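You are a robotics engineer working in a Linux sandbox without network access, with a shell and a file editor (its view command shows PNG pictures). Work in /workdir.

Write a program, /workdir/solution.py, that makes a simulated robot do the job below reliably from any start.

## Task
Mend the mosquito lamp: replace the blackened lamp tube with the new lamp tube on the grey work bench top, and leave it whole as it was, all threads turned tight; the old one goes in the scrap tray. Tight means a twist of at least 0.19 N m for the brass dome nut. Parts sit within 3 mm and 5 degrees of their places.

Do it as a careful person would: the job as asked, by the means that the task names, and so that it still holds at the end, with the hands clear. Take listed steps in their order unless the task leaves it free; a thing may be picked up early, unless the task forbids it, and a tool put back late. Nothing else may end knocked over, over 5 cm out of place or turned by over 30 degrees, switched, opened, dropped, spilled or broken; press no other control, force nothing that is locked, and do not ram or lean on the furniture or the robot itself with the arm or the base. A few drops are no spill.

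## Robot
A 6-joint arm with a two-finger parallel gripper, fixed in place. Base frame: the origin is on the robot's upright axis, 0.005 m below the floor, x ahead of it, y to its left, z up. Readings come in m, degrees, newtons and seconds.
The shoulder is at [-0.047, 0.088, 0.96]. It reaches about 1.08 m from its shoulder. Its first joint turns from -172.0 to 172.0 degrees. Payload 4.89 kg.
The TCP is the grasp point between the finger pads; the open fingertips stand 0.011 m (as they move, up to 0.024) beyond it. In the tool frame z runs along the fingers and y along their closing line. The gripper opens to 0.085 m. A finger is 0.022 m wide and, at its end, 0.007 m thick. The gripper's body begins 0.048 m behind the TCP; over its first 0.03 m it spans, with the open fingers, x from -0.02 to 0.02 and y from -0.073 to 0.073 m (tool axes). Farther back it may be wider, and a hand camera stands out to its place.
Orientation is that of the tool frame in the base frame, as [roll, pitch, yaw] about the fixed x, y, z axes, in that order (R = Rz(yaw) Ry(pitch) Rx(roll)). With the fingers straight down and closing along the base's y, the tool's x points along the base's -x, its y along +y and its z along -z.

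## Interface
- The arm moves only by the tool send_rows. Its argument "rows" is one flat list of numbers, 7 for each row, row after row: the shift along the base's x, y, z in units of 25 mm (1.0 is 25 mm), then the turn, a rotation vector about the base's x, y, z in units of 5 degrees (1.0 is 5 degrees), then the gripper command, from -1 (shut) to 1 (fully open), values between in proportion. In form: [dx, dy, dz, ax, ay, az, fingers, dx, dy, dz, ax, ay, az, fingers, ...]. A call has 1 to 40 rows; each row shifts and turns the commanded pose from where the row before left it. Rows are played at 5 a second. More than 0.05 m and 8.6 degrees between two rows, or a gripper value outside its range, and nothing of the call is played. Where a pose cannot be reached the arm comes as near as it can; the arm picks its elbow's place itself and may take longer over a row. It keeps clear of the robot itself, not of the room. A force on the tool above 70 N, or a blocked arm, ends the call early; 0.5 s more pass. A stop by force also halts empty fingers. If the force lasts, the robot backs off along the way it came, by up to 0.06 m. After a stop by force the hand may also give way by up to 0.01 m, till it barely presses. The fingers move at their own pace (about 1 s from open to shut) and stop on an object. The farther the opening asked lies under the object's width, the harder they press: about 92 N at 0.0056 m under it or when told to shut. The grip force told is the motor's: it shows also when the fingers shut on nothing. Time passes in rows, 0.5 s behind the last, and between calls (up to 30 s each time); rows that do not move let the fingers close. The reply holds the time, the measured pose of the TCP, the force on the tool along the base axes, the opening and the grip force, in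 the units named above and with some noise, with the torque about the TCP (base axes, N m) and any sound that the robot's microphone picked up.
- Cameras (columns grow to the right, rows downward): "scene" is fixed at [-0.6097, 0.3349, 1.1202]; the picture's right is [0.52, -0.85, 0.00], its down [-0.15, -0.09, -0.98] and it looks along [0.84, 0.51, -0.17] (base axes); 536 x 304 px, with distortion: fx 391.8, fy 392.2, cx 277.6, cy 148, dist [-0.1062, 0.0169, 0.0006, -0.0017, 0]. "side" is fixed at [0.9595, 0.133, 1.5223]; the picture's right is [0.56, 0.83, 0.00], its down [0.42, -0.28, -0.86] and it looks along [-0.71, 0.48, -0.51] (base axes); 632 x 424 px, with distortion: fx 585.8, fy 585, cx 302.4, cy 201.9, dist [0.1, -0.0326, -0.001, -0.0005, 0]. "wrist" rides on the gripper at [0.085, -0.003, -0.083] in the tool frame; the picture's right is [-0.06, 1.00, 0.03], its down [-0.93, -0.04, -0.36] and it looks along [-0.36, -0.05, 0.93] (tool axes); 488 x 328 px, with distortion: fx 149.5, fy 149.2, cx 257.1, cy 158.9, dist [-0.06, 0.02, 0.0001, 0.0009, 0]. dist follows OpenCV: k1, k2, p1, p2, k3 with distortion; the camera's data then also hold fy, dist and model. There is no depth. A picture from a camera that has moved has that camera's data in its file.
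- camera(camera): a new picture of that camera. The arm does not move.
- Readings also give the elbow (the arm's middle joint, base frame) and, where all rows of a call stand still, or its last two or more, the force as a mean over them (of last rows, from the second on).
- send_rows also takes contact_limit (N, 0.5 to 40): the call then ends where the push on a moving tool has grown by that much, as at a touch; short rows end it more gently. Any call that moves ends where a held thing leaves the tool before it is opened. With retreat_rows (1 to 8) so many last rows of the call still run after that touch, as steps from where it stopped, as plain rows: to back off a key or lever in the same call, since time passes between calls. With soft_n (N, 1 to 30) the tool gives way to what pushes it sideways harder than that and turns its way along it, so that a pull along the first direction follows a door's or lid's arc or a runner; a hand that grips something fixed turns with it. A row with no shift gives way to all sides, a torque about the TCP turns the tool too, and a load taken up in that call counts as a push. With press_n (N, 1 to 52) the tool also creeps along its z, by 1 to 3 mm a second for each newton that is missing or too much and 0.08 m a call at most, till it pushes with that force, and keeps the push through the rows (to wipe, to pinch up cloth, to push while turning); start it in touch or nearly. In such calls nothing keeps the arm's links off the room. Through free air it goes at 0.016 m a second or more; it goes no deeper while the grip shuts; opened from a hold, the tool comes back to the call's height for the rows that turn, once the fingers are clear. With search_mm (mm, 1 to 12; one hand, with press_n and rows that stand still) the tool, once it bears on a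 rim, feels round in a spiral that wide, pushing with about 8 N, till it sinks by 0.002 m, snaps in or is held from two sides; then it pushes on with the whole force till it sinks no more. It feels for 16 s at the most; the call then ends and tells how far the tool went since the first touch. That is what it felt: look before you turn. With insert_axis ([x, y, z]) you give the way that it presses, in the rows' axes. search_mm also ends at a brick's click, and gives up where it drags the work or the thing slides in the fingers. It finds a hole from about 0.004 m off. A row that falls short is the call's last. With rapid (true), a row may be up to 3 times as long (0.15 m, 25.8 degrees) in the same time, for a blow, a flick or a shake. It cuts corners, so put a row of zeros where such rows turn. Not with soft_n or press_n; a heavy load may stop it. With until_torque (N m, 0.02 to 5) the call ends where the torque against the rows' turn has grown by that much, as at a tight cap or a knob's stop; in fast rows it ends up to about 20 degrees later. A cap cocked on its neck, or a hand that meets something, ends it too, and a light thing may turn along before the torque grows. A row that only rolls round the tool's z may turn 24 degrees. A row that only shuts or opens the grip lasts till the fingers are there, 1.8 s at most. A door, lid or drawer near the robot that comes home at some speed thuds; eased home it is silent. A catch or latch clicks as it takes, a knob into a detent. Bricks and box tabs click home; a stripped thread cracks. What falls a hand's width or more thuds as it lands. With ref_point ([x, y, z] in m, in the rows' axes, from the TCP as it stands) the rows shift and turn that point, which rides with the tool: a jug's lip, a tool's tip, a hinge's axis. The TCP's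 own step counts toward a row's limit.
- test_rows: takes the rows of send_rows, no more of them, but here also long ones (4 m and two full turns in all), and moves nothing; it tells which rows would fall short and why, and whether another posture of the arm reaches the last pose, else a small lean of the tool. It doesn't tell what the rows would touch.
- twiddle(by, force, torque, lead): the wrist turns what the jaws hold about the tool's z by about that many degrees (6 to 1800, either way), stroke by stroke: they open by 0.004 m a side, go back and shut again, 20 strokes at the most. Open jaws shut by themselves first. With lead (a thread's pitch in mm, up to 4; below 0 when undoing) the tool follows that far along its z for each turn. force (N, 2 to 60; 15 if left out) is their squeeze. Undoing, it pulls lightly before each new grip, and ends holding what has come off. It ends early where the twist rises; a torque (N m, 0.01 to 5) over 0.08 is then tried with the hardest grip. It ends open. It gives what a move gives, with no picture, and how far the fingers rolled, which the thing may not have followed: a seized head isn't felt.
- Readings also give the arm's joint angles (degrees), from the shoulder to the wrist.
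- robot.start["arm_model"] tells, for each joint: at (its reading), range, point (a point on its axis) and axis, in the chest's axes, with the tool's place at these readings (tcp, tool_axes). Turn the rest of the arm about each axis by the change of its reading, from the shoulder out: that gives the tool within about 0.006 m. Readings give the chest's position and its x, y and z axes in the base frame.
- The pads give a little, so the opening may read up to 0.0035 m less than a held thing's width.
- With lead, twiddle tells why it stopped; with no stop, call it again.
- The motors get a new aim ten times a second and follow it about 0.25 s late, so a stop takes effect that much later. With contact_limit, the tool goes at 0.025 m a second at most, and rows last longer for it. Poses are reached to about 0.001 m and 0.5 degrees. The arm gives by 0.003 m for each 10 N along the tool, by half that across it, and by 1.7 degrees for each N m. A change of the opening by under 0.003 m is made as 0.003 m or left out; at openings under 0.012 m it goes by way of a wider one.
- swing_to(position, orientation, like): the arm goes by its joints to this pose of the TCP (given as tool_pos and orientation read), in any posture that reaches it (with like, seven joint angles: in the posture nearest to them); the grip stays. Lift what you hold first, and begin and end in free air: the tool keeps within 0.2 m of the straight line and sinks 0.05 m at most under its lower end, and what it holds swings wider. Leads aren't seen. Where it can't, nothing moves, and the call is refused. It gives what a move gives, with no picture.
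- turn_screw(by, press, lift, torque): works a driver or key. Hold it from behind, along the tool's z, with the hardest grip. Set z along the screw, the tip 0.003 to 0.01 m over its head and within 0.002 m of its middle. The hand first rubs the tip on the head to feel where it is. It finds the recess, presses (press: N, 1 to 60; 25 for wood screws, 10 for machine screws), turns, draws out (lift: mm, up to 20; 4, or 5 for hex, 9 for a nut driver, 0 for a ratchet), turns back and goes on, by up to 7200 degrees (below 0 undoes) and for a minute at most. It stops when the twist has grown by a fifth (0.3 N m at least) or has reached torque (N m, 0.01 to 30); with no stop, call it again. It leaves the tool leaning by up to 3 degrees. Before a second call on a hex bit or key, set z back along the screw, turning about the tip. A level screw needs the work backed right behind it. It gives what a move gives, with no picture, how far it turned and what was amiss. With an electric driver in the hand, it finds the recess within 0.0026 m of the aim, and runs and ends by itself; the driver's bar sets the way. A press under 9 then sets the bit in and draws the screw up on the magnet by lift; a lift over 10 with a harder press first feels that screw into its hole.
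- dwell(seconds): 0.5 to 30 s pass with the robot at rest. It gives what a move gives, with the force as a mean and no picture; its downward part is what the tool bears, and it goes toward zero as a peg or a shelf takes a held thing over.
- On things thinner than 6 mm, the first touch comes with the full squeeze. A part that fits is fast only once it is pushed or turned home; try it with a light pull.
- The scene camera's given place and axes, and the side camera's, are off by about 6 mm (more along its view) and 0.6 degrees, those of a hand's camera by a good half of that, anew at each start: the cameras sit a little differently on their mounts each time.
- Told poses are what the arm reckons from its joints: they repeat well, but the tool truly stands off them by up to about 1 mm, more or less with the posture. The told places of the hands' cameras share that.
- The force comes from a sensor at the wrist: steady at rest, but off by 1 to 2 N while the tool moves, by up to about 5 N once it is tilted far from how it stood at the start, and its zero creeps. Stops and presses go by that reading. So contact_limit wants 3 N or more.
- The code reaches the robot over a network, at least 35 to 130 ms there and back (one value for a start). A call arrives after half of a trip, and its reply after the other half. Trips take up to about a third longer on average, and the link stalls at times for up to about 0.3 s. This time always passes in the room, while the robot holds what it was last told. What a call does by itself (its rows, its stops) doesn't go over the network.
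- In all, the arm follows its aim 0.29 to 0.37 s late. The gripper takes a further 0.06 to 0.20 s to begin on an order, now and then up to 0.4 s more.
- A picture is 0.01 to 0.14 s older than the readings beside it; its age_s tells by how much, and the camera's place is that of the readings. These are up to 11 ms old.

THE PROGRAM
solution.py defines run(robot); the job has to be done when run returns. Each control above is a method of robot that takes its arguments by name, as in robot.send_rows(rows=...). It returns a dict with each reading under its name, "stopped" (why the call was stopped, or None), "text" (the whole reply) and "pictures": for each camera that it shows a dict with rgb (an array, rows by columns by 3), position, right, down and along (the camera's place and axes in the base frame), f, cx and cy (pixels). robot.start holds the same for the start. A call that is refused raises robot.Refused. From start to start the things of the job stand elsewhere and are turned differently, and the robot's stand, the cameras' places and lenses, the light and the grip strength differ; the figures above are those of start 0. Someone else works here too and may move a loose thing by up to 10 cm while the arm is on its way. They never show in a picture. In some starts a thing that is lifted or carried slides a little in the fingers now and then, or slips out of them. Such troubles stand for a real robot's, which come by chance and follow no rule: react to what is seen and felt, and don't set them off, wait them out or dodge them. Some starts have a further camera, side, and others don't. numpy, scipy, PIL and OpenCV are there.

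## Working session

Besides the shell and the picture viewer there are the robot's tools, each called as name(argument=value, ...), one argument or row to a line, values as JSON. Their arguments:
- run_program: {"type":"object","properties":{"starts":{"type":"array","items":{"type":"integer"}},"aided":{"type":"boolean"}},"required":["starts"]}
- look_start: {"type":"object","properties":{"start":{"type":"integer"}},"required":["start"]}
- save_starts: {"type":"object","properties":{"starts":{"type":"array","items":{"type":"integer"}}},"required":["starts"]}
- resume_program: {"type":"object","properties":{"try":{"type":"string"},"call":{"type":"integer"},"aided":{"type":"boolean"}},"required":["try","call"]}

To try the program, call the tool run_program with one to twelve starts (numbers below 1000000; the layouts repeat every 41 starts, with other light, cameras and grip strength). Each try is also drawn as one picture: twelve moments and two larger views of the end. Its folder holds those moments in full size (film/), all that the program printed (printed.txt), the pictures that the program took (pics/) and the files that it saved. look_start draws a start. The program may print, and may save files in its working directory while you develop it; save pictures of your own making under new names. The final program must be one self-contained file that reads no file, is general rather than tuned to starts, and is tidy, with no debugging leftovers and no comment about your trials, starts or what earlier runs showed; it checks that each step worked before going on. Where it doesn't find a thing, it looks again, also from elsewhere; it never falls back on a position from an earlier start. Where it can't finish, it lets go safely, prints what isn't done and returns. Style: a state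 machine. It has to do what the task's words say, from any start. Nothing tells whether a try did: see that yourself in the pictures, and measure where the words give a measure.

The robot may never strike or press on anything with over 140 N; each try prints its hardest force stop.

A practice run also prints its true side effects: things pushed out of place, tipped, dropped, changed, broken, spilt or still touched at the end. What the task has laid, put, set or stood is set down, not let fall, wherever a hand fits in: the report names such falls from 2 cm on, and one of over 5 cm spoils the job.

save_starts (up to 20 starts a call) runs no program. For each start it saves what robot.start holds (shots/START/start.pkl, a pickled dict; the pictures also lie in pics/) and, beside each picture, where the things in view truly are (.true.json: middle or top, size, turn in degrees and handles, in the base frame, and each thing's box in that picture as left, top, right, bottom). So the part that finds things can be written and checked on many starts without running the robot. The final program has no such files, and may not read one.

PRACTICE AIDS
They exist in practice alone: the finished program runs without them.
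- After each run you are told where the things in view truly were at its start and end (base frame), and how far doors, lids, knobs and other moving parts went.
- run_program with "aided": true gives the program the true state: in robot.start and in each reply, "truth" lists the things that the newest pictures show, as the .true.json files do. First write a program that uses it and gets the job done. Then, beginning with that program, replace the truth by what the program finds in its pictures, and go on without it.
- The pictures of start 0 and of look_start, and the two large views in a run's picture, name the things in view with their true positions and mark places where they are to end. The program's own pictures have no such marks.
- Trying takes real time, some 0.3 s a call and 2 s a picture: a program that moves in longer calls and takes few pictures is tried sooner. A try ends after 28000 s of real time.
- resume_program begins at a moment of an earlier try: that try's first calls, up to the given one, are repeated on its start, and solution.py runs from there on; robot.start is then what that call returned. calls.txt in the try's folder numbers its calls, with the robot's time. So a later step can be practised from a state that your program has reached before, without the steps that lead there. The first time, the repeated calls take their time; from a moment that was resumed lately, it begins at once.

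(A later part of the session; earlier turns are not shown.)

View /workdir/v/a.png

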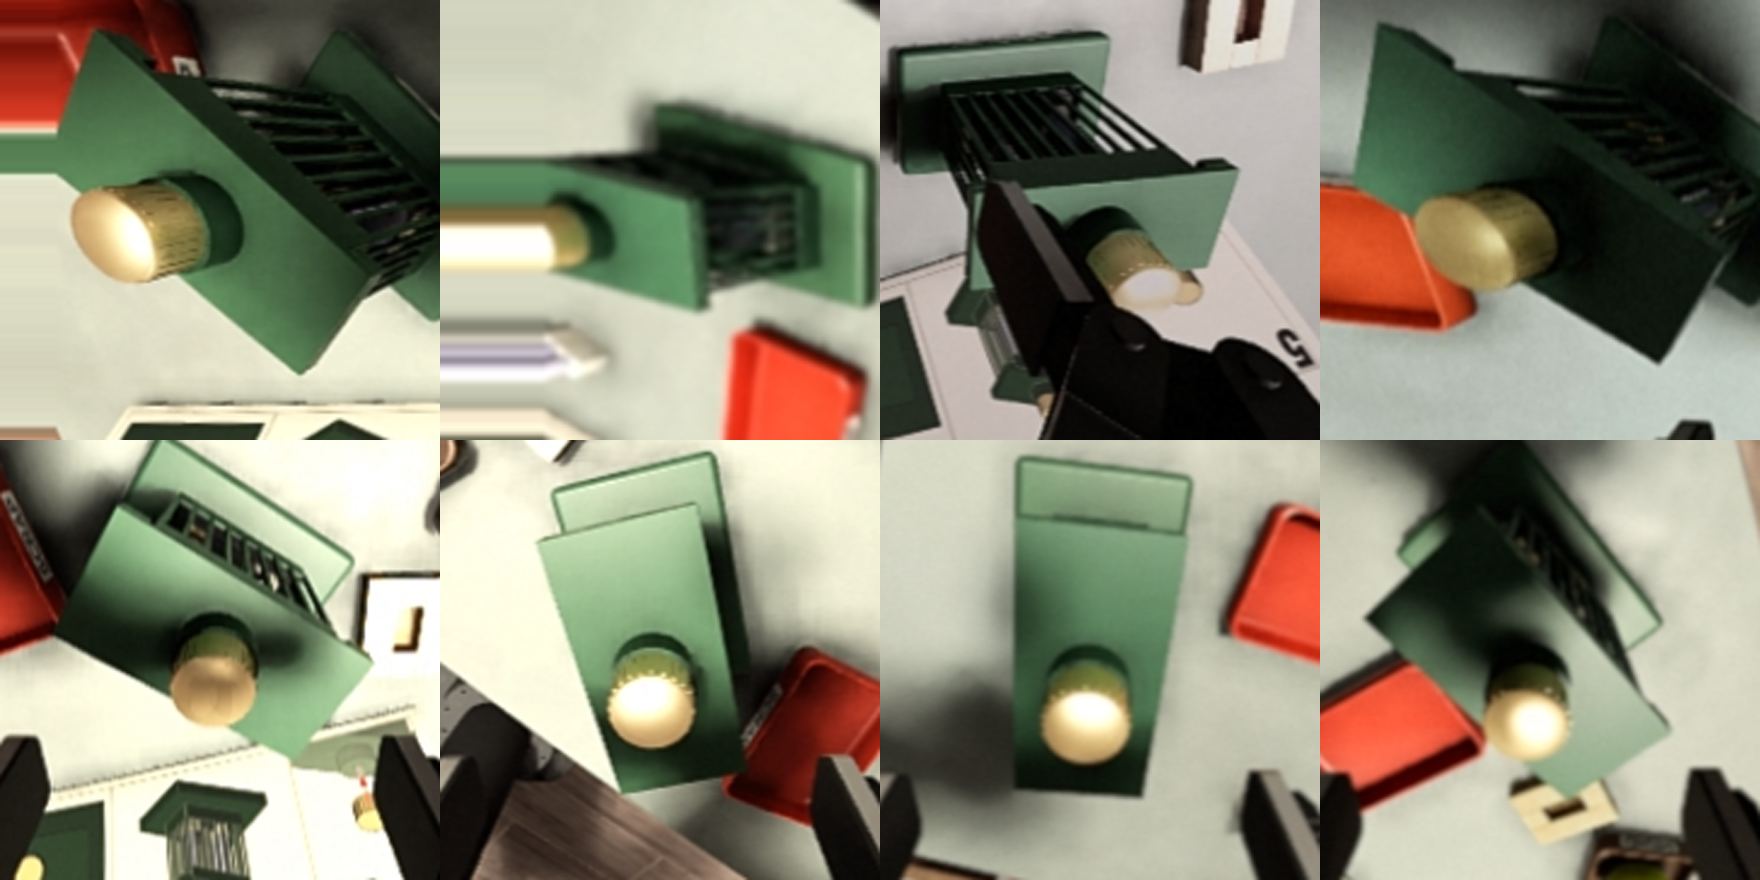

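```bash
cd /workdir && ls -la && cat src/a_head.py src/b_arm.py src/c_shapes.py
```

```text
total 112
drwxr-xr-x  8 agent agent  4096 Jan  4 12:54 .
drwxr-xr-x 22 root  root   4096 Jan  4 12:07 ..
-rw-r--r--  1 agent agent  1215 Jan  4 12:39 dev.py
-rw-r--r--  1 agent agent  1066 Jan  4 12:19 e1.py
-rw-r--r--  1 agent agent  1152 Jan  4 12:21 e2.py
-rw-r--r--  1 agent agent  1551 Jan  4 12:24 e3.py
-rw-r--r--  1 agent agent  1088 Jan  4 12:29 e4.py
-rw-r--r--  1 agent agent  1844 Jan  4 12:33 e5.py
-rw-r--r--  1 agent agent  1531 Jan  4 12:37 e6.py
-rw-r--r--  1 agent agent  4211 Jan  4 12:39 e7.py
-rw-r--r--  1 agent agent  1584 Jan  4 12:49 e8.py
-rw-r--r--  1 agent agent  2628 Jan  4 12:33 lib0.py
-rw-r--r--  1 agent agent   472 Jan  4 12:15 mont.py
drwxr-xr-x  2 agent agent  4096 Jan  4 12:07 pics
drwxr-xr-x 28 agent agent  4096 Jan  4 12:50 runs
-rw-r--r--  1 agent agent   822 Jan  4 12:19 s2.py
drwxr-xr-x 22 agent agent  4096 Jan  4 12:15 shots
-rw-r--r--  1 agent agent   599 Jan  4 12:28 show.py
-rw-r--r--  1 agent agent 10928 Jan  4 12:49 solution.py
drwxr-xr-x  2 agent agent  4096 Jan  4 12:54 src
drwxr-xr-x  3 agent agent  4096 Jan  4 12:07 start0
-rw-r--r--  1 agent agent   643 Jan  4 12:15 summ.py
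-rw-r--r--  1 agent agent   914 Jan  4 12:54 t1.py
drwxr-xr-x  2 agent agent  4096 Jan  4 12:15 v
"""Mend the mosquito lamp: take off nut, roof and cage, swap the blackened tube, build it up again."""
from dataclasses import dataclass, field, replace

import cv2
import numpy as np
from scipy import ndimage
from scipy.spatial import ConvexHull
from scipy.spatial.transform import Rotation

UP = np.array([0.0, 0.0, 1.0])


class Trouble(Exception):
    """A step did not work."""


def heading(degrees):
    return np.array([np.cos(np.radians(degrees)), np.sin(np.radians(degrees)), 0.0])


def bearing(vector):
    return float(np.degrees(np.arctan2(vector[1], vector[0])))


def wrap(degrees, period=360.0):
    return (degrees + period / 2) % period - period / 2


def turn(vector):
    """Rotation matrix of a rotation vector in degrees."""
    return cv2.Rodrigues(np.radians(np.asarray(vector, float)))[0]


def turn_vector(matrix):
    return Rotation.from_matrix(matrix).as_rotvec(degrees=True)


def unit(vector):
    return vector / np.maximum(np.linalg.norm(vector, axis=-1, keepdims=True), 1e-12)


def flat(vector):
    return np.array([vector[0], vector[1], 0.0])


def span(vector):
    """Length of a vector's level part."""
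    return float(np.hypot(vector[0], vector[1]))


@dataclass
class Pose:
    p: np.ndarray
    R: np.ndarray

    def __matmul__(self, other):
        return Pose(self.p + self.R @ other.p, self.R @ other.R)

    def inverse(self):
        return Pose(-self.R.T @ self.p, self.R.T)

    def apply(self, points):
        return np.asarray(points, float) @ self.R.T + self.p

    def shifted(self, by):
        return Pose(self.p + by, self.R)

    def at_height(self, z):
        return Pose(flat(self.p) + z * UP, self.R)

    @property
    def yaw(self):
        return bearing(self.R[:, 0])

    @property
    def tilt(self):
        return float(np.degrees(np.arccos(np.clip(self.R[2, 2], -1, 1))))


def upright(position, yaw):
    return Pose(np.array(position, float), turn(yaw * UP))


def downward(position, yaw, pitch=0.0):
    """Tool pose with the fingers down and the camera toward yaw; pitch above 0 raises the camera."""
    return Pose(np.array(position, float), turn(yaw * UP) @ turn([180, 0, 0]) @ turn([0, pitch, 0]))


# ---------------------------------------------------------------- the arm

class Reach:
    """Closed-form reach of the arm, from the joint model given at the start."""

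    def __init__(self, start):
        model = start["arm_model"]
        point = np.array(model["point"]) + np.array(start["chest position"])
        axis = np.array(model["axis"])
        tcp = np.array(model["tcp"]) + np.array(start["chest position"])
        self.shoulder = point[0]
        self.hand = float((tcp - point[5]) @ axis[6])
        wrist = tcp - self.hand * axis[6]
        self.aside = float((wrist - point[0]) @ axis[1])
        self.ahead = abs(float((wrist - point[4]) @ axis[5]))
        links = np.diff(point[[1, 3, 4]], axis=0)
        self.length = float(np.linalg.norm(np.cross(links, axis[1]), axis=1).sum())
        self.roll_limit = min(abs(limit) for limit in model["range"][6])

    def outward(self, position):
        """Bearing of the arm's plane when the wrist is at this position."""
        offset = position - self.shoulder
        return bearing(offset) - np.degrees(np.arcsin(min(1.0, self.aside / max(span(offset), 1e-6))))

    def posture(self, pose):
        """The reach to spare (m) and the last joint's angle (degrees) at a tool pose."""
        wrist = pose.p - self.hand * pose.R[:, 2]
        across = heading(self.outward(wrist) + 90)
        out = unit(np.cross(pose.R[:, 2], across))
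        stretch = np.linalg.norm(np.cross(wrist - self.ahead * out - self.shoulder, across))
        roll = np.degrees(np.arctan2(np.cross(-out, pose.R[:, 0]) @ pose.R[:, 2], -out @ pose.R[:, 0]))
        return min(self.length - stretch, stretch - 0.28), float(roll)

    def allows(self, pose, spare=0.008):
        slack, roll = self.posture(pose)
        return slack >= spare and abs(roll) <= self.roll_limit - 6

    def pulled_in(self, pose, spare=0.012):
        """The nearest pose toward the robot that is within reach."""
        inward = -unit(flat(pose.p - self.shoulder))
        while self.posture(pose)[0] < spare and span(pose.p - self.shoulder) > 0.55:
            pose = pose.shifted(0.002 * inward)
        return pose


class Arm:
    """Moves the tool to poses and keeps track of the commanded one."""

    FULL_GAP = 0.085
    GIVE = np.array([0.00015, 0.00015, 0.0003])

    def __init__(self, robot):
        self.robot = robot
        self.reading = robot.start
        self.reach = Reach(robot.start)
        self.aim = self.pose
        self.opening = self.gap

    @property
    def pose(self):
        angles = Rotation.from_euler("xyz", self.reading["orientation"], degrees=True)
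        return Pose(np.array(self.reading["tool_pos"]), angles.as_matrix())

    @property
    def gap(self):
        return self.reading["finger_gap"]

    @property
    def squeeze(self):
        return self.reading["grasp_force"]

    @property
    def force(self):
        return np.array(self.reading.get("mean force", self.reading["contact_force"]))

    def facing_out(self, position):
        """The tool yaw that has the camera on the robot's side and the last joint in mid range."""
        return self.reach.outward(position) + 180

    def _split(self, pose):
        """A tool orientation as a lean and a yaw that is unwrapped to suit the last joint."""
        axis = np.cross(-UP, pose.R[:, 2])
        lean = unit(axis) * np.degrees(np.arctan2(np.linalg.norm(axis), -pose.R[2, 2]))
        middle = self.facing_out(pose.p - self.reach.hand * pose.R[:, 2])
        middle -= self.reach.posture(pose)[1]
        return lean, middle + wrap(bearing((turn(-lean) @ pose.R)[:, 0]) - middle)

    def between(self, first, last, step, swing):
        (lean0, yaw0), (lean1, yaw1) = self._split(first), self._split(last)
        angle = np.linalg.norm(lean1 - lean0) + abs(yaw1 - yaw0)
        count = int(max(1, np.ceil(np.linalg.norm(last.p - first.p) / step), np.ceil(angle / swing)))
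        return [Pose(first.p + k * (last.p - first.p),
                     turn(lean0 + k * (lean1 - lean0)) @ downward(UP, yaw0 + k * (yaw1 - yaw0)).R)
                for k in np.arange(1, count + 1) / count]

    def play(self, poses, **options):
        """Sends a row for each pose. Returns why the arm stopped, or None."""
        fingers = float(np.clip(2 * self.opening / self.FULL_GAP - 1, -1, 1))
        for begin in range(0, len(poses), 40):
            rows, last = [], self.aim
            for pose in poses[begin:begin + 40]:
                rows += [*((pose.p - last.p) / 0.025), *(turn_vector(pose.R @ last.R.T) / 5), fingers]
                last = pose
            self.reading = self.robot.send_rows(rows=[float(value) for value in rows], **options)
            self.aim = last
            self._track(options)
            if self.reading["stopped"]:
                return self.reading["stopped"]
        return None

    def _track(self, options):
        """Corrects the idea of the commanded pose where the robot has changed it by itself."""
        pose = self.pose
        if self.reading["stopped"] or "search_mm" in options:
            self.aim = pose.shifted(-self.GIVE * self.force)
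        elif "press_n" in options:
            self.aim = self.aim.at_height(pose.p[2] - self.GIVE[2] * self.force[2])
        elif np.linalg.norm(self.force) < 1.5 + 5 * span(pose.R[:, 2]):
            miss, twist = pose.p - self.aim.p, turn_vector(pose.R @ self.aim.R.T)
            self.aim = Pose(self.aim.p + miss - 0.9 * np.clip(miss, -0.001, 0.001),
                            turn(twist - 0.9 * np.clip(twist, -0.5, 0.5)) @ self.aim.R)

    def move(self, *goals, step=0.035, swing=8.0, rest=0, **options):
        poses = [self.aim]
        for goal in goals:
            poses += self.between(poses[-1], goal, step, swing)
        return self.play(poses[1:] + poses[-1:] * rest, **options)

    def fingers(self, opening):
        self.opening = float(np.clip(opening, 0.0, self.FULL_GAP))
        self.play([self.aim] * 2)


# ---------------------------------------------------------------- shapes

class Solid:
    """A convex piece of a thing, with points strewn along its edges."""

    def __init__(self, corners, spacing=0.003):
        self.corners = np.array(corners, float)
        hull = ConvexHull(self.corners)
        self.planes = np.unique(hull.equations.round(7), axis=0)
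        self.middle = self.corners.mean(axis=0)
        self.radius = np.linalg.norm(self.corners - self.middle, axis=1).max()
        rows = []
        for face, neighbours in enumerate(hull.neighbors):
            for corner, other in enumerate(neighbours):
                normals = hull.equations[[face, other], :3]
                if other > face and normals[0] @ normals[1] < 0.9999:
                    first, last = self.corners[np.delete(hull.simplices[face], corner)]
                    length = np.linalg.norm(last - first)
                    count = max(1, round(length / spacing))
                    rows += [[*(first + (k + 0.5) / count * (last - first)), *((last - first) / count),
                              *normals.ravel()] for k in range(count)]
        self.points, self.steps, self.left, self.right = np.hsplit(np.array(rows), 4)
        self.sharp = np.sum(self.left * self.right, axis=1) < 0.4

    def edges(self, eye):
        """Points, directions and weights of the outline and the creases that face an eye."""
        sight = eye - self.points
        left, right = np.sum(sight * self.left, axis=1) > 0, np.sum(sight * self.right, axis=1) > 0
        weight = (left != right) + 0.4 * (left & right & self.sharp)
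        return self.points[weight > 0], self.steps[weight > 0], weight[weight > 0]

    def distance(self, points):
        return (points @ self.planes[:, :3].T + self.planes[:, 3]).max(axis=1)

    def hides(self, eye, points, margin):
        """Which of the points lie behind this solid when it is grown by a margin."""
        sight = points - eye
        near = np.linalg.norm(np.cross(unit(sight), self.middle - eye), axis=1) < self.radius + 2 * abs(margin)
        height = self.planes[:, :3] @ eye + self.planes[:, 3] - margin
        slope = sight[near] @ self.planes[:, :3].T + 1e-12
        crossing = -height / slope
        enter = np.where(slope < 0, crossing, 0).max(axis=1, initial=0)
        near[near] = enter < np.where(slope > 0, crossing, 1).min(axis=1, initial=1)
        return near


def block(x, y, z):
    return Solid([(a, b, c) for a in x for b in y for c in z])


def either(half):
    return -half, half


def lathe(profile, x=0.0, y=0.0, sides=20):
    """A round solid from its (radius, height) pairs."""
    return Solid([radius * heading(angle) + (x, y, z) for radius, z in profile
                  for angle in np.linspace(0, 360, sides, endpoint=False)])


def slab(half_x, half_y, rounding, profile):
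    """A solid with rounded corners from its (inset, height) pairs."""
    return Solid([(rounding - inset) * heading(angle) * (a, b, 0) + (a * (half_x - rounding), b * (half_y - rounding), z)
                  for inset, z in profile for a in (-1, 1) for b in (-1, 1) for angle in (0, 30, 60, 90)])


def walls(half_x, half_y, thickness, z):
    return ([block(either(half_x), (s * half_y, s * (half_y - thickness)), z) for s in (-1, 1)]
            + [block((s * half_x, s * (half_x - thickness)), either(half_y), z) for s in (-1, 1)])


def fingertip(gap):
    """How far the fingertips stand beyond the TCP at an opening."""
    return float(np.interp(gap, [0.0, 0.027, 0.045, 0.055, 0.07, 0.085], [0.024, 0.0236, 0.0217, 0.02, 0.0163, 0.011]))


def gripper_corners(gap):
    """The corners of the gripper's convex pieces in the tool frame."""
    tip, pad = fingertip(gap), gap / 2
    finger = [(0.011, pad, tip), (0.011, pad + 0.007, tip), (0.011, pad, tip - 0.038), (0.011, pad + 0.014, tip - 0.038)]
    links = [(0.014, pad, tip - 0.038), (0.014, pad + 0.014, tip - 0.038), (0.02, pad, tip - 0.05),
             (0.014, pad + 0.032, tip - 0.055), (0.02, 0.006, -0.085), (0.014, 0.05 + pad / 3, -0.085)]
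    pieces = [[(a * x, side * y, z) for x, y, z in piece for a in (-1, 1)] for piece in (finger, links) for side in (-1, 1)]
    palm = [(0.02, 0.03, -0.048), (0.036, 0.04, -0.078), (0.036, 0.04, -0.15)]
    return pieces + [[(a * x, b * y, z) for x, y, z in palm for a in (-1, 1) for b in (-1, 1)]]
```

```bash
cd /workdir && cat dev.py mont.py show.py summ.py s2.py; ls runs; ls runs/007_start0; ls shots/0 shots/0/pics
```

```text
import pickle
class Dev:
    def __init__(s,robot):
        s.r=robot; s.A=Arm(robot); s.log=[]
    def pic(s,tag='',cam='wrist'):
        r=s.r.camera(camera=cam); r['tag']=tag; s.log.append(r); return r['truth']
    def tr(s,name,near=None,show=True):
        T=[t for t in s.pic(name) if t['name']==name and 'centre' in t]
        if not T: T=[t for t in s.pic(name,'scene') if t['name']==name and 'centre' in t]
        if near is not None: T.sort(key=lambda t:span(np.array(t['centre'])-near))
        t=T[0]
        if show: print('    ',name,t['centre'],t['yaw'],t['tilt'],t['foot_top_z'])
        return flat(t['centre'])+t['foot_top_z'][0]*UP,t['yaw']
    def say(s,tag):
        l=s.A.reading
        print(tag,l['t'],l['tool_pos'],l['orientation'],'F',l.get('mean force',l['contact_force']),'T',l['torque'],l['finger_gap'],l['grasp_force'],(l['stopped'] or '')[:50],{k:v for k,v in l.items() if k not in ('t','mean force','tool_pos','orientation','contact_force','torque','finger_gap','grasp_force','joint angles','stopped','pictures','text','elbow','chest position','chest axes','truth','arm_model') and k[:6] not in ('joints','stoppe')} or '')
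    def save(s): pickle.dump(s.log,open('log.pkl','wb'))
import cv2,numpy as np
def mont(ims,cols,out,size=None,labels=None):
    h=max(i.shape[0] for i in ims); w=max(i.shape[1] for i in ims)
    rows=(len(ims)+cols-1)//cols
    M=np.zeros((rows*h,cols*w,3),np.uint8)
    for k,i in enumerate(ims):
        if i.ndim==2: i=np.dstack([i]*3)
        r,c=divmod(k,cols); M[r*h:r*h+i.shape[0],c*w:c*w+i.shape[1]]=i
        if labels: cv2.putText(M,str(labels[k]),(c*w+3,r*h+14),0,0.5,(255,255,0),1)
    cv2.imwrite(out,M[...,::-1])
import pickle,cv2,sys,glob
from mont import *
L=pickle.load(open(glob.glob(f'runs/{sys.argv[1]}*/log.pkl')[0],'rb'))
idx=eval(sys.argv[2]) if len(sys.argv)>2 else range(len(L))
crop=eval(sys.argv[3]) if len(sys.argv)>3 else (130,30,390,270)
sc=float(sys.argv[4]) if len(sys.argv)>4 else 1.6
ims=[];lab=[]
for i in idx:
    l=L[i]
    if 'wrist' in l['pictures']:
        ims.append(cv2.resize(l['pictures']['wrist']['rgb'][crop[1]:crop[3],crop[0]:crop[2]],None,fx=sc,fy=sc,interpolation=cv2.INTER_CUBIC)); lab.append(i)
mont(ims,max(1,min(len(ims),int(1700//ims[0].shape[1]))),'v/a.png',labels=lab)
import json,glob,pickle,sys,os
def truth(s):
    out=[]
    for f in sorted(glob.glob(f'shots/{s}/pics/*.true.json')):
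        for t in json.load(open(f))['things']:
            t=dict(t); t.pop('box',None)
            if t not in out: out.append(t)
    return out
if __name__=='__main__':
  for s in sys.argv[1:]:
    d=pickle.load(open(f'shots/{s}/start.pkl','rb'))
    print('==',s,d['tool_pos'],d['orientation'],d['joint angles'],d['chest position'])
    for k,v in d['pictures'].items(): print('   ',k,v['position'],v['along'],v['f'],v['rgb'].shape,v['dist'])
    for t in sorted(truth(s),key=lambda t:t['name']): print('  ',*t.values())
from summ import *
import numpy as np
for s in range(20):
    d=pickle.load(open(f'shots/{s}/start.pkl','rb'))
    T=truth(s)
    b=[t for t in T if t['name']=='mosquito lamp base'][0]
    c=np.array(b['centre'][:2]); a=np.radians(b['yaw']); R=np.array([[np.cos(a),np.sin(a)],[-np.sin(a),np.cos(a)]])
    o=f"{s} {list(d['pictures'])} lamp {c} r={np.hypot(*c):.2f} az={np.degrees(np.arctan2(c[1],c[0])):.0f} yaw {b['yaw']} {b['size']} z{b['foot_top_z'][0]} f{d['pictures']['wrist']['f']}"
    for t in T:
        if 'tube' in t['name'] or (t['name']=='scrap tray' and 'top' in t):
            p=np.array(t.get('centre',t.get('top')))[:2]; q=R@(p-c)
            if np.hypot(*q)>0.05 or 'black' in t['name']: o+=f" | {t['name'][:5]} {q.round(3)} r={np.hypot(*p):.2f} {t['yaw']-b['yaw']:.0f} {t.get('tilt','')}"
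    print(o)
002_start0
003_start0
004_start0
005_start0
006_start0
007_start0
007_start1
007_start10
007_start11
007_start2
007_start3
007_start4
007_start5
007_start6
007_start7
007_start8
007_start9
008_start0
009_start10
009_start13
009_start14
009_start16
009_start18
009_start4
009_start5
009_start7
calls.txt
film
film.png
log.pkl
pics
printed.txt
solution.py
shots/0:
pics
start.pkl

shots/0/pics:
000_scene.json
000_scene.png
000_scene.true.json
000_side.json
000_side.png
000_side.true.json
000_wrist.json
000_wrist.png
000_wrist.true.json
```

```bash
cd /workdir && python s2.py; python summ.py 0; cat e7.py; python show.py 007_start0 "range(18)" "(0,0,488,328)" 0.85
```

```text
0 ['scene', 'wrist', 'side'] lamp [0.078 0.703] r=0.71 az=84 yaw -35.0 [0.141, 0.098, 0.159] z0.745 f149.5 | lamp  [-0.204  0.128] r=0.93 210 0 | black [ 0.022 -0.   ] r=0.70 0 0 | scrap [0.04  0.194] r=0.87 35 
1 ['scene', 'wrist', 'side'] lamp [0.534 0.682] r=0.87 az=52 yaw -69.0 [0.139, 0.096, 0.157] z0.743 f166.2 | lamp  [-0.187  0.043] r=1.01 140 0 | black [ 0.022 -0.   ] r=0.85 0 0 | scrap [0.156 0.175] r=0.96 31 
2 ['scene', 'wrist', 'side'] lamp [0.129 0.628] r=0.64 az=78 yaw -8.0 [0.139, 0.097, 0.158] z0.741 f166.3 | lamp  [0.045 0.101] r=0.75 -161 0 | black [0.022 0.   ] r=0.64 0 0 | scrap [0.129 0.167] r=0.82 -13 
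3 ['scene', 'wrist', 'side'] lamp [0.476 0.749] r=0.89 az=58 yaw -74.0 [0.143, 0.099, 0.162] z0.738 f160.5 | lamp  [-0.153 -0.161] r=0.90 152 0 | black [ 0.023 -0.   ] r=0.87 0 0 | scrap [0.157 0.111] r=0.89 37 
4 ['scene', 'wrist', 'side'] lamp [0.284 0.589] r=0.65 az=64 yaw -16.0 [0.142, 0.099, 0.161] z0.734 f188.3 | lamp  [0.165 0.148] r=0.84 -121 0 | black [ 0.023 -0.001] r=0.66 0 0 | scrap [-0.011  0.159] r=0.81 -101 
5 ['scene', 'wrist', 'side'] lamp [0.415 0.675] r=0.79 az=58 yaw -19.0 [0.141, 0.098, 0.16] z0.739 f152.2 | lamp  [-0.125  0.08 ] r=0.85 -111 0 | black [ 0.022 -0.001] r=0.80 0 0 | scrap [ 0.193 -0.051] r=0.81 -32 
6 ['scene', 'wrist', 'side'] lamp [0.315 0.668] r=0.74 az=65 yaw -28.0 [0.142, 0.098, 0.16] z0.743 f160.9 | lamp  [-0.217  0.152] r=0.92 -96 0 | black [ 0.023 -0.   ] r=0.74 0 0 | scrap [-0.049  0.171] r=0.91 18 
7 ['scene', 'wrist', 'side'] lamp [0.205 0.613] r=0.65 az=72 yaw 12.0 [0.141, 0.098, 0.16] z0.746 f150.6 | lamp  [-0.098  0.248] r=0.84 -46 0 | black [ 0.022 -0.001] r=0.66 0 0 | scrap [0.087 0.16 ] r=0.83 127 
8 ['scene', 'wrist', 'side'] lamp [0.368 0.547] r=0.66 az=56 yaw -74.0 [0.141, 0.098, 0.16] z0.736 f188.2 | lamp  [-0.167 -0.059] r=0.74 -100 0 | black [ 0.022 -0.   ] r=0.65 0 0 | scrap [0.139 0.082] r=0.65 -39 
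9 ['scene', 'wrist', 'side'] lamp [0.107 0.641] r=0.65 az=81 yaw -16.0 [0.135, 0.094, 0.153] z0.737 f174.3 | lamp  [-0.218  0.15 ] r=0.85 -146 0 | black [0.022 0.   ] r=0.65 0 0 | scrap [-0.041  0.128] r=0.78 7 
10 ['scene', 'wrist', 'side'] lamp [0.03  0.697] r=0.70 az=88 yaw 22.0 [0.133, 0.092, 0.151] z0.734 f171.3 | lamp  [-0.285  0.181] r=0.82 84 0 | black [ 0.022 -0.   ] r=0.71 0 0 | scrap [0.183 0.062] r=0.84 -27 
11 ['scene', 'wrist', 'side'] lamp [0.507 0.658] r=0.83 az=52 yaw -45.0 [0.142, 0.099, 0.161] z0.738 f175.8 | lamp  [ 0.121 -0.057] r=0.77 78 0 | black [ 0.023 -0.001] r=0.83 0 0 | scrap [0.202 0.039] r=0.87 3 
12 ['scene', 'wrist', 'side'] lamp [0.28  0.606] r=0.67 az=65 yaw -11.0 [0.138, 0.096, 0.156] z0.741 f178.7 | lamp  [-0.128 -0.025] r=0.62 -28 0 | black [0.022 0.   ] r=0.67 0 0 | scrap [0.035 0.167] r=0.84 16 
13 ['scene', 'wrist', 'side'] lamp [0.45  0.499] r=0.67 az=48 yaw -50.0 [0.144, 0.1, 0.163] z0.732 f151.0 | lamp  [-0.158 -0.02 ] r=0.69 15 0 | black [ 0.023 -0.   ] r=0.67 0 0 | scrap [-0.142  0.123] r=0.82 172 
14 ['scene', 'wrist', 'side'] lamp [0.219 0.775] r=0.81 az=74 yaw -7.0 [0.144, 0.1, 0.163] z0.739 f182.7 | lamp  [-0.138  0.025] r=0.82 65 0 | black [ 0.022 -0.   ] r=0.81 0 0 | scrap [ 0.023 -0.144] r=0.67 121 
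15 ['scene', 'wrist', 'side'] lamp [0.014 0.886] r=0.89 az=89 yaw 2.0 [0.137, 0.095, 0.155] z0.746 f140.9 | lamp  [-0.022 -0.106] r=0.78 134 0 | black [0.022 0.   ] r=0.89 0 0 | scrap [ 0.166 -0.009] r=0.90 13 
16 ['scene', 'wrist', 'side'] lamp [0.111 0.664] r=0.67 az=81 yaw -51.0 [0.142, 0.098, 0.16] z0.744 f155.4 | lamp  [-0.274 -0.007] r=0.88 74 0 | black [0.022 0.   ] r=0.66 0 0 | scrap [0.112 0.202] r=0.78 50 
17 ['scene', 'wrist', 'side'] lamp [0.534 0.579] r=0.79 az=47 yaw -38.0 [0.14, 0.097, 0.158] z0.748 f160.0 | lamp  [-0.133  0.132] r=0.92 79 0 | black [ 0.022 -0.001] r=0.79 0 0 | scrap [0.066 0.144] r=0.94 -90 
18 ['scene', 'wrist', 'side'] lamp [0.249 0.644] r=0.69 az=69 yaw -18.0 [0.136, 0.095, 0.154] z0.742 f161.7 | lamp  [0.144 0.067] r=0.78 -90 0 | black [ 0.021 -0.   ] r=0.69 0 0 | scrap [0.15  0.204] r=0.91 8 
19 ['scene', 'wrist', 'side'] lamp [0.321 0.548] r=0.64 az=60 yaw -23.0 [0.142, 0.098, 0.16] z0.744 f212.7 | lamp  [0.108 0.025] r=0.68 -126 0 | black [ 0.023 -0.   ] r=0.64 0 0 | scrap [0.17  0.154] r=0.82 -5 
== 0 [0.3188, 0.5255, 1.1118] [180.0, 0.1, 179.9] [50.6, 10.7, 0.0, 82.8, 93.5, 90.1, 50.7] [-0.0, 0.0001, 0.9598]
    scene [-0.6097  0.3349  1.1202] [ 0.8402  0.5136 -0.1738] 391.8 (304, 536, 3) [-0.1062  0.0169  0.0006 -0.0017  0.    ]
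    wrist [0.2329 0.5224 1.195 ] [ 0.3602 -0.047  -0.9316] 149.5 (328, 488, 3) [-0.06    0.02    0.0001  0.0009  0.    ]
    side [0.9595 0.133  1.5223] [-0.7141  0.484  -0.5058] 585.8 (424, 632, 3) [ 0.1    -0.0326 -0.001  -0.0005  0.    ]
   blackened lamp tube [0.096, 0.69, 0.812] [0.016, 0.031, 0.096] -35.0 0 [0.765, 0.86]
   brass dome nut [0.078, 0.703, 0.903] [0.027, 0.027, 0.021] 88.0 0 [0.893, 0.913]
   lamp cage [0.078, 0.703, 0.819] [0.086, 0.053, 0.109] -35.0 0 [0.765, 0.874]
   lamp roof [0.078, 0.703, 0.88] [0.113, 0.057, 0.023] -35.0 0 [0.868, 0.892]
   lamp tube [-0.016, 0.925, 0.793] [0.016, 0.031, 0.096] 175.0 0 [0.745, 0.841]
   lamp tube [0.059, 0.716, 0.812] [0.016, 0.031, 0.096] -35.0 0 [0.765, 0.86]
   mosquito lamp base [0.078, 0.703, 0.825] [0.141, 0.098, 0.159] -35.0 0 [0.745, 0.904]
   scrap tray [0.222, 0.839, 0.749] [0.117, 0.074] 0.0
def run(robot):
    D=Dev(robot); A=D.A; c=np.array([0.078,0.703,0.745]); yaw=-35; ex=heading(yaw); ey=heading(yaw+90)
    A.move(A.aim.shifted(0.05*UP))
    p=np.array([0.22,0.72,0.745])
    A.move(downward(p+0.25*UP,270),downward(p+0.04*UP,270))
    for g in (0.085,0.055,0.027,0):
        A.fingers(g); A.move(downward(p+0.03*UP,270)); A.move(downward(p,270),step=0.001,contact_limit=3); D.say('touch'); A.move(downward(p+0.04*UP,270))
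    A.fingers(0.04); A.move(downward(p+0.25*UP,270),downward([0,0.84,0.99],265))
    q,ty=D.tr('lamp tube',np.array([-0.016,0.925,0]))
    G=downward(q+0.08*UP,ty+90,-15); G=G.shifted(-0.012*G.R[:,2])
    A.move(G.shifted(0.06*UP),G); A.fingers(0.015); A.fingers(0.009); D.say('grip'); D.tr('lamp tube',q)
    A.move(G.shifted(0.2*UP-0.05*heading(90))); G2=G.shifted(p-q)
    A.move(G2.shifted(0.2*UP),G2.shifted(0.01*UP)); A.move(G2.shifted(-0.01*UP),step=0.001,contact_limit=3); D.say('stand'); D.tr('lamp tube',p)
    A.fingers(0.045); A.move(G2.shifted(0.07*UP)); q,ty=D.tr('lamp tube',p)
    A.move(downward(q+0.17*UP,ty+180),downward(q+0.09*UP,ty+180)); A.fingers(0.022); D.say('grip'); D.tr('lamp tube',p)
    t=c+ex*0.0223
    A.move(downward(q+0.25*UP,ty+180),downward(t+0.25*UP+0.03*ex,yaw),downward(t+0.14*UP+0.03*ex,yaw),downward(t+0.13*UP,yaw)); D.tr('lamp tube',t)
    def probe(t,y,top,low,offs):
        for e,n in ((ex,'x'),(ey,'y')):
            for o in offs:
                A.move(downward(t+top*UP+o*1e-3*e,y)); A.move(downward(t+low*UP+o*1e-3*e,y),step=0.001,contact_limit=3)
                P=A.pose; d=P.p-t
                print(n,o,'at %.1f %.1f z %.1f'%(d@ex*1e3,d@ey*1e3,d[2]*1e3),'lean %.1f %.1f'%(P.R[:,2]@ex*100,P.R[:,2]@ey*100),A.force,bool(A.reading['stopped']))
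                A.move(A.aim.at_height(t[2]+top))
    probe(t,yaw,0.127,0.117,(-3,-2,-1,0,1,2,3))
    A.move(downward(t+0.127*UP,yaw));D.tr('lamp tube',t); A.move(downward(t+0.1*UP,yaw),step=0.001,contact_limit=3); D.say('in'); D.tr('lamp tube',t)
    A.fingers(0); D.say('hard')
    A.fingers(0.04); A.move(downward(t+0.22*UP,yaw)); D.tr('lamp tube',t)
    A.fingers(0.075); A.move(downward([-0.1,0.66,0.96],145)); q,y=D.tr('lamp cage')
    A.move(downward(q+0.105*UP,y+180)); A.fingers(0.049); D.say('grip')
    A.move(downward(q+0.29*UP,y+180),downward(c+0.29*UP,145),downward(c+0.145*UP,145)); D.tr('lamp cage')
    probe(c,145,0.142,0.132,(-3,-2,-1,0,1,2,3))
    A.move(downward(c+0.142*UP,145));D.tr('lamp cage'); A.move(downward(c+0.11*UP,145),step=0.001,contact_limit=3); D.say('in'); D.tr('lamp cage')
    A.fingers(0.075); A.move(downward(c+0.22*UP,145),downward([0.07,0.86,0.94],145)); q,y=D.tr('lamp roof')
    A.fingers(0.045); A.move(downward(q+0.04*UP,y+180)); A.move(downward(q+0.02*UP,y+180),step=0.001,contact_limit=3); D.say('plate')
    A.move(A.aim.shifted(0.002*UP)); A.fingers(0.026); D.say('grip'); h=A.pose.p[2]-c[2]
    A.move(downward(q+0.21*UP,145),downward(c+0.21*UP,145)); D.tr('lamp roof')
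    probe(c,145,0.158+h,0.145+h,(-3,-2,-1,0,1,2,3))
    A.move(downward(c+0.2*UP,145));D.tr('lamp roof'); A.move(downward(c+0.14*UP,145),step=0.001,contact_limit=3); D.say('in'); D.tr('lamp roof')
    A.fingers(0.045); A.move(downward(c+0.22*UP,145),downward([-0.017,0.795,0.94],145)); q,y=D.tr('brass dome nut')
    A.move(downward(q+0.028*UP,145)); A.fingers(0.022); D.say('grip')
    A.move(downward(q+0.21*UP,145),downward(c+0.21*UP,55)); D.tr('brass dome nut')
    probe(c,55,0.192,0.178,(-3,-2,-1,1,2,3))
    A.move(downward(c+0.192*UP,55)); A.move(downward(c+0.14*UP,55),step=0.001,contact_limit=3); D.say('on'); D.tr('brass dome nut')
    for k in range(10):
        s=A.move(downward(A.aim.p,100),press_n=4,until_torque=0.08); D.say('turn')
        if s: break
        A.fingers(0.04); A.move(downward(A.aim.p,55),swing=23); A.fingers(0.022)
    D.tr('brass dome nut');D.tr('lamp roof')
    A.fingers(0); A.play([A.aim]*5,press_n=25); D.say('press')
    for k in range(14):
        A.move(downward(A.aim.p,A.aim.yaw-2),press_n=25); D.say('t')
        if A.reading['torque'][2]>0.35: break
    D.tr('brass dome nut');D.tr('lamp roof'); D.tr('lamp cage'); D.tr('mosquito lamp base')
    A.fingers(0.06); A.move(A.aim.shifted(0.1*UP))
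    D.save()
```

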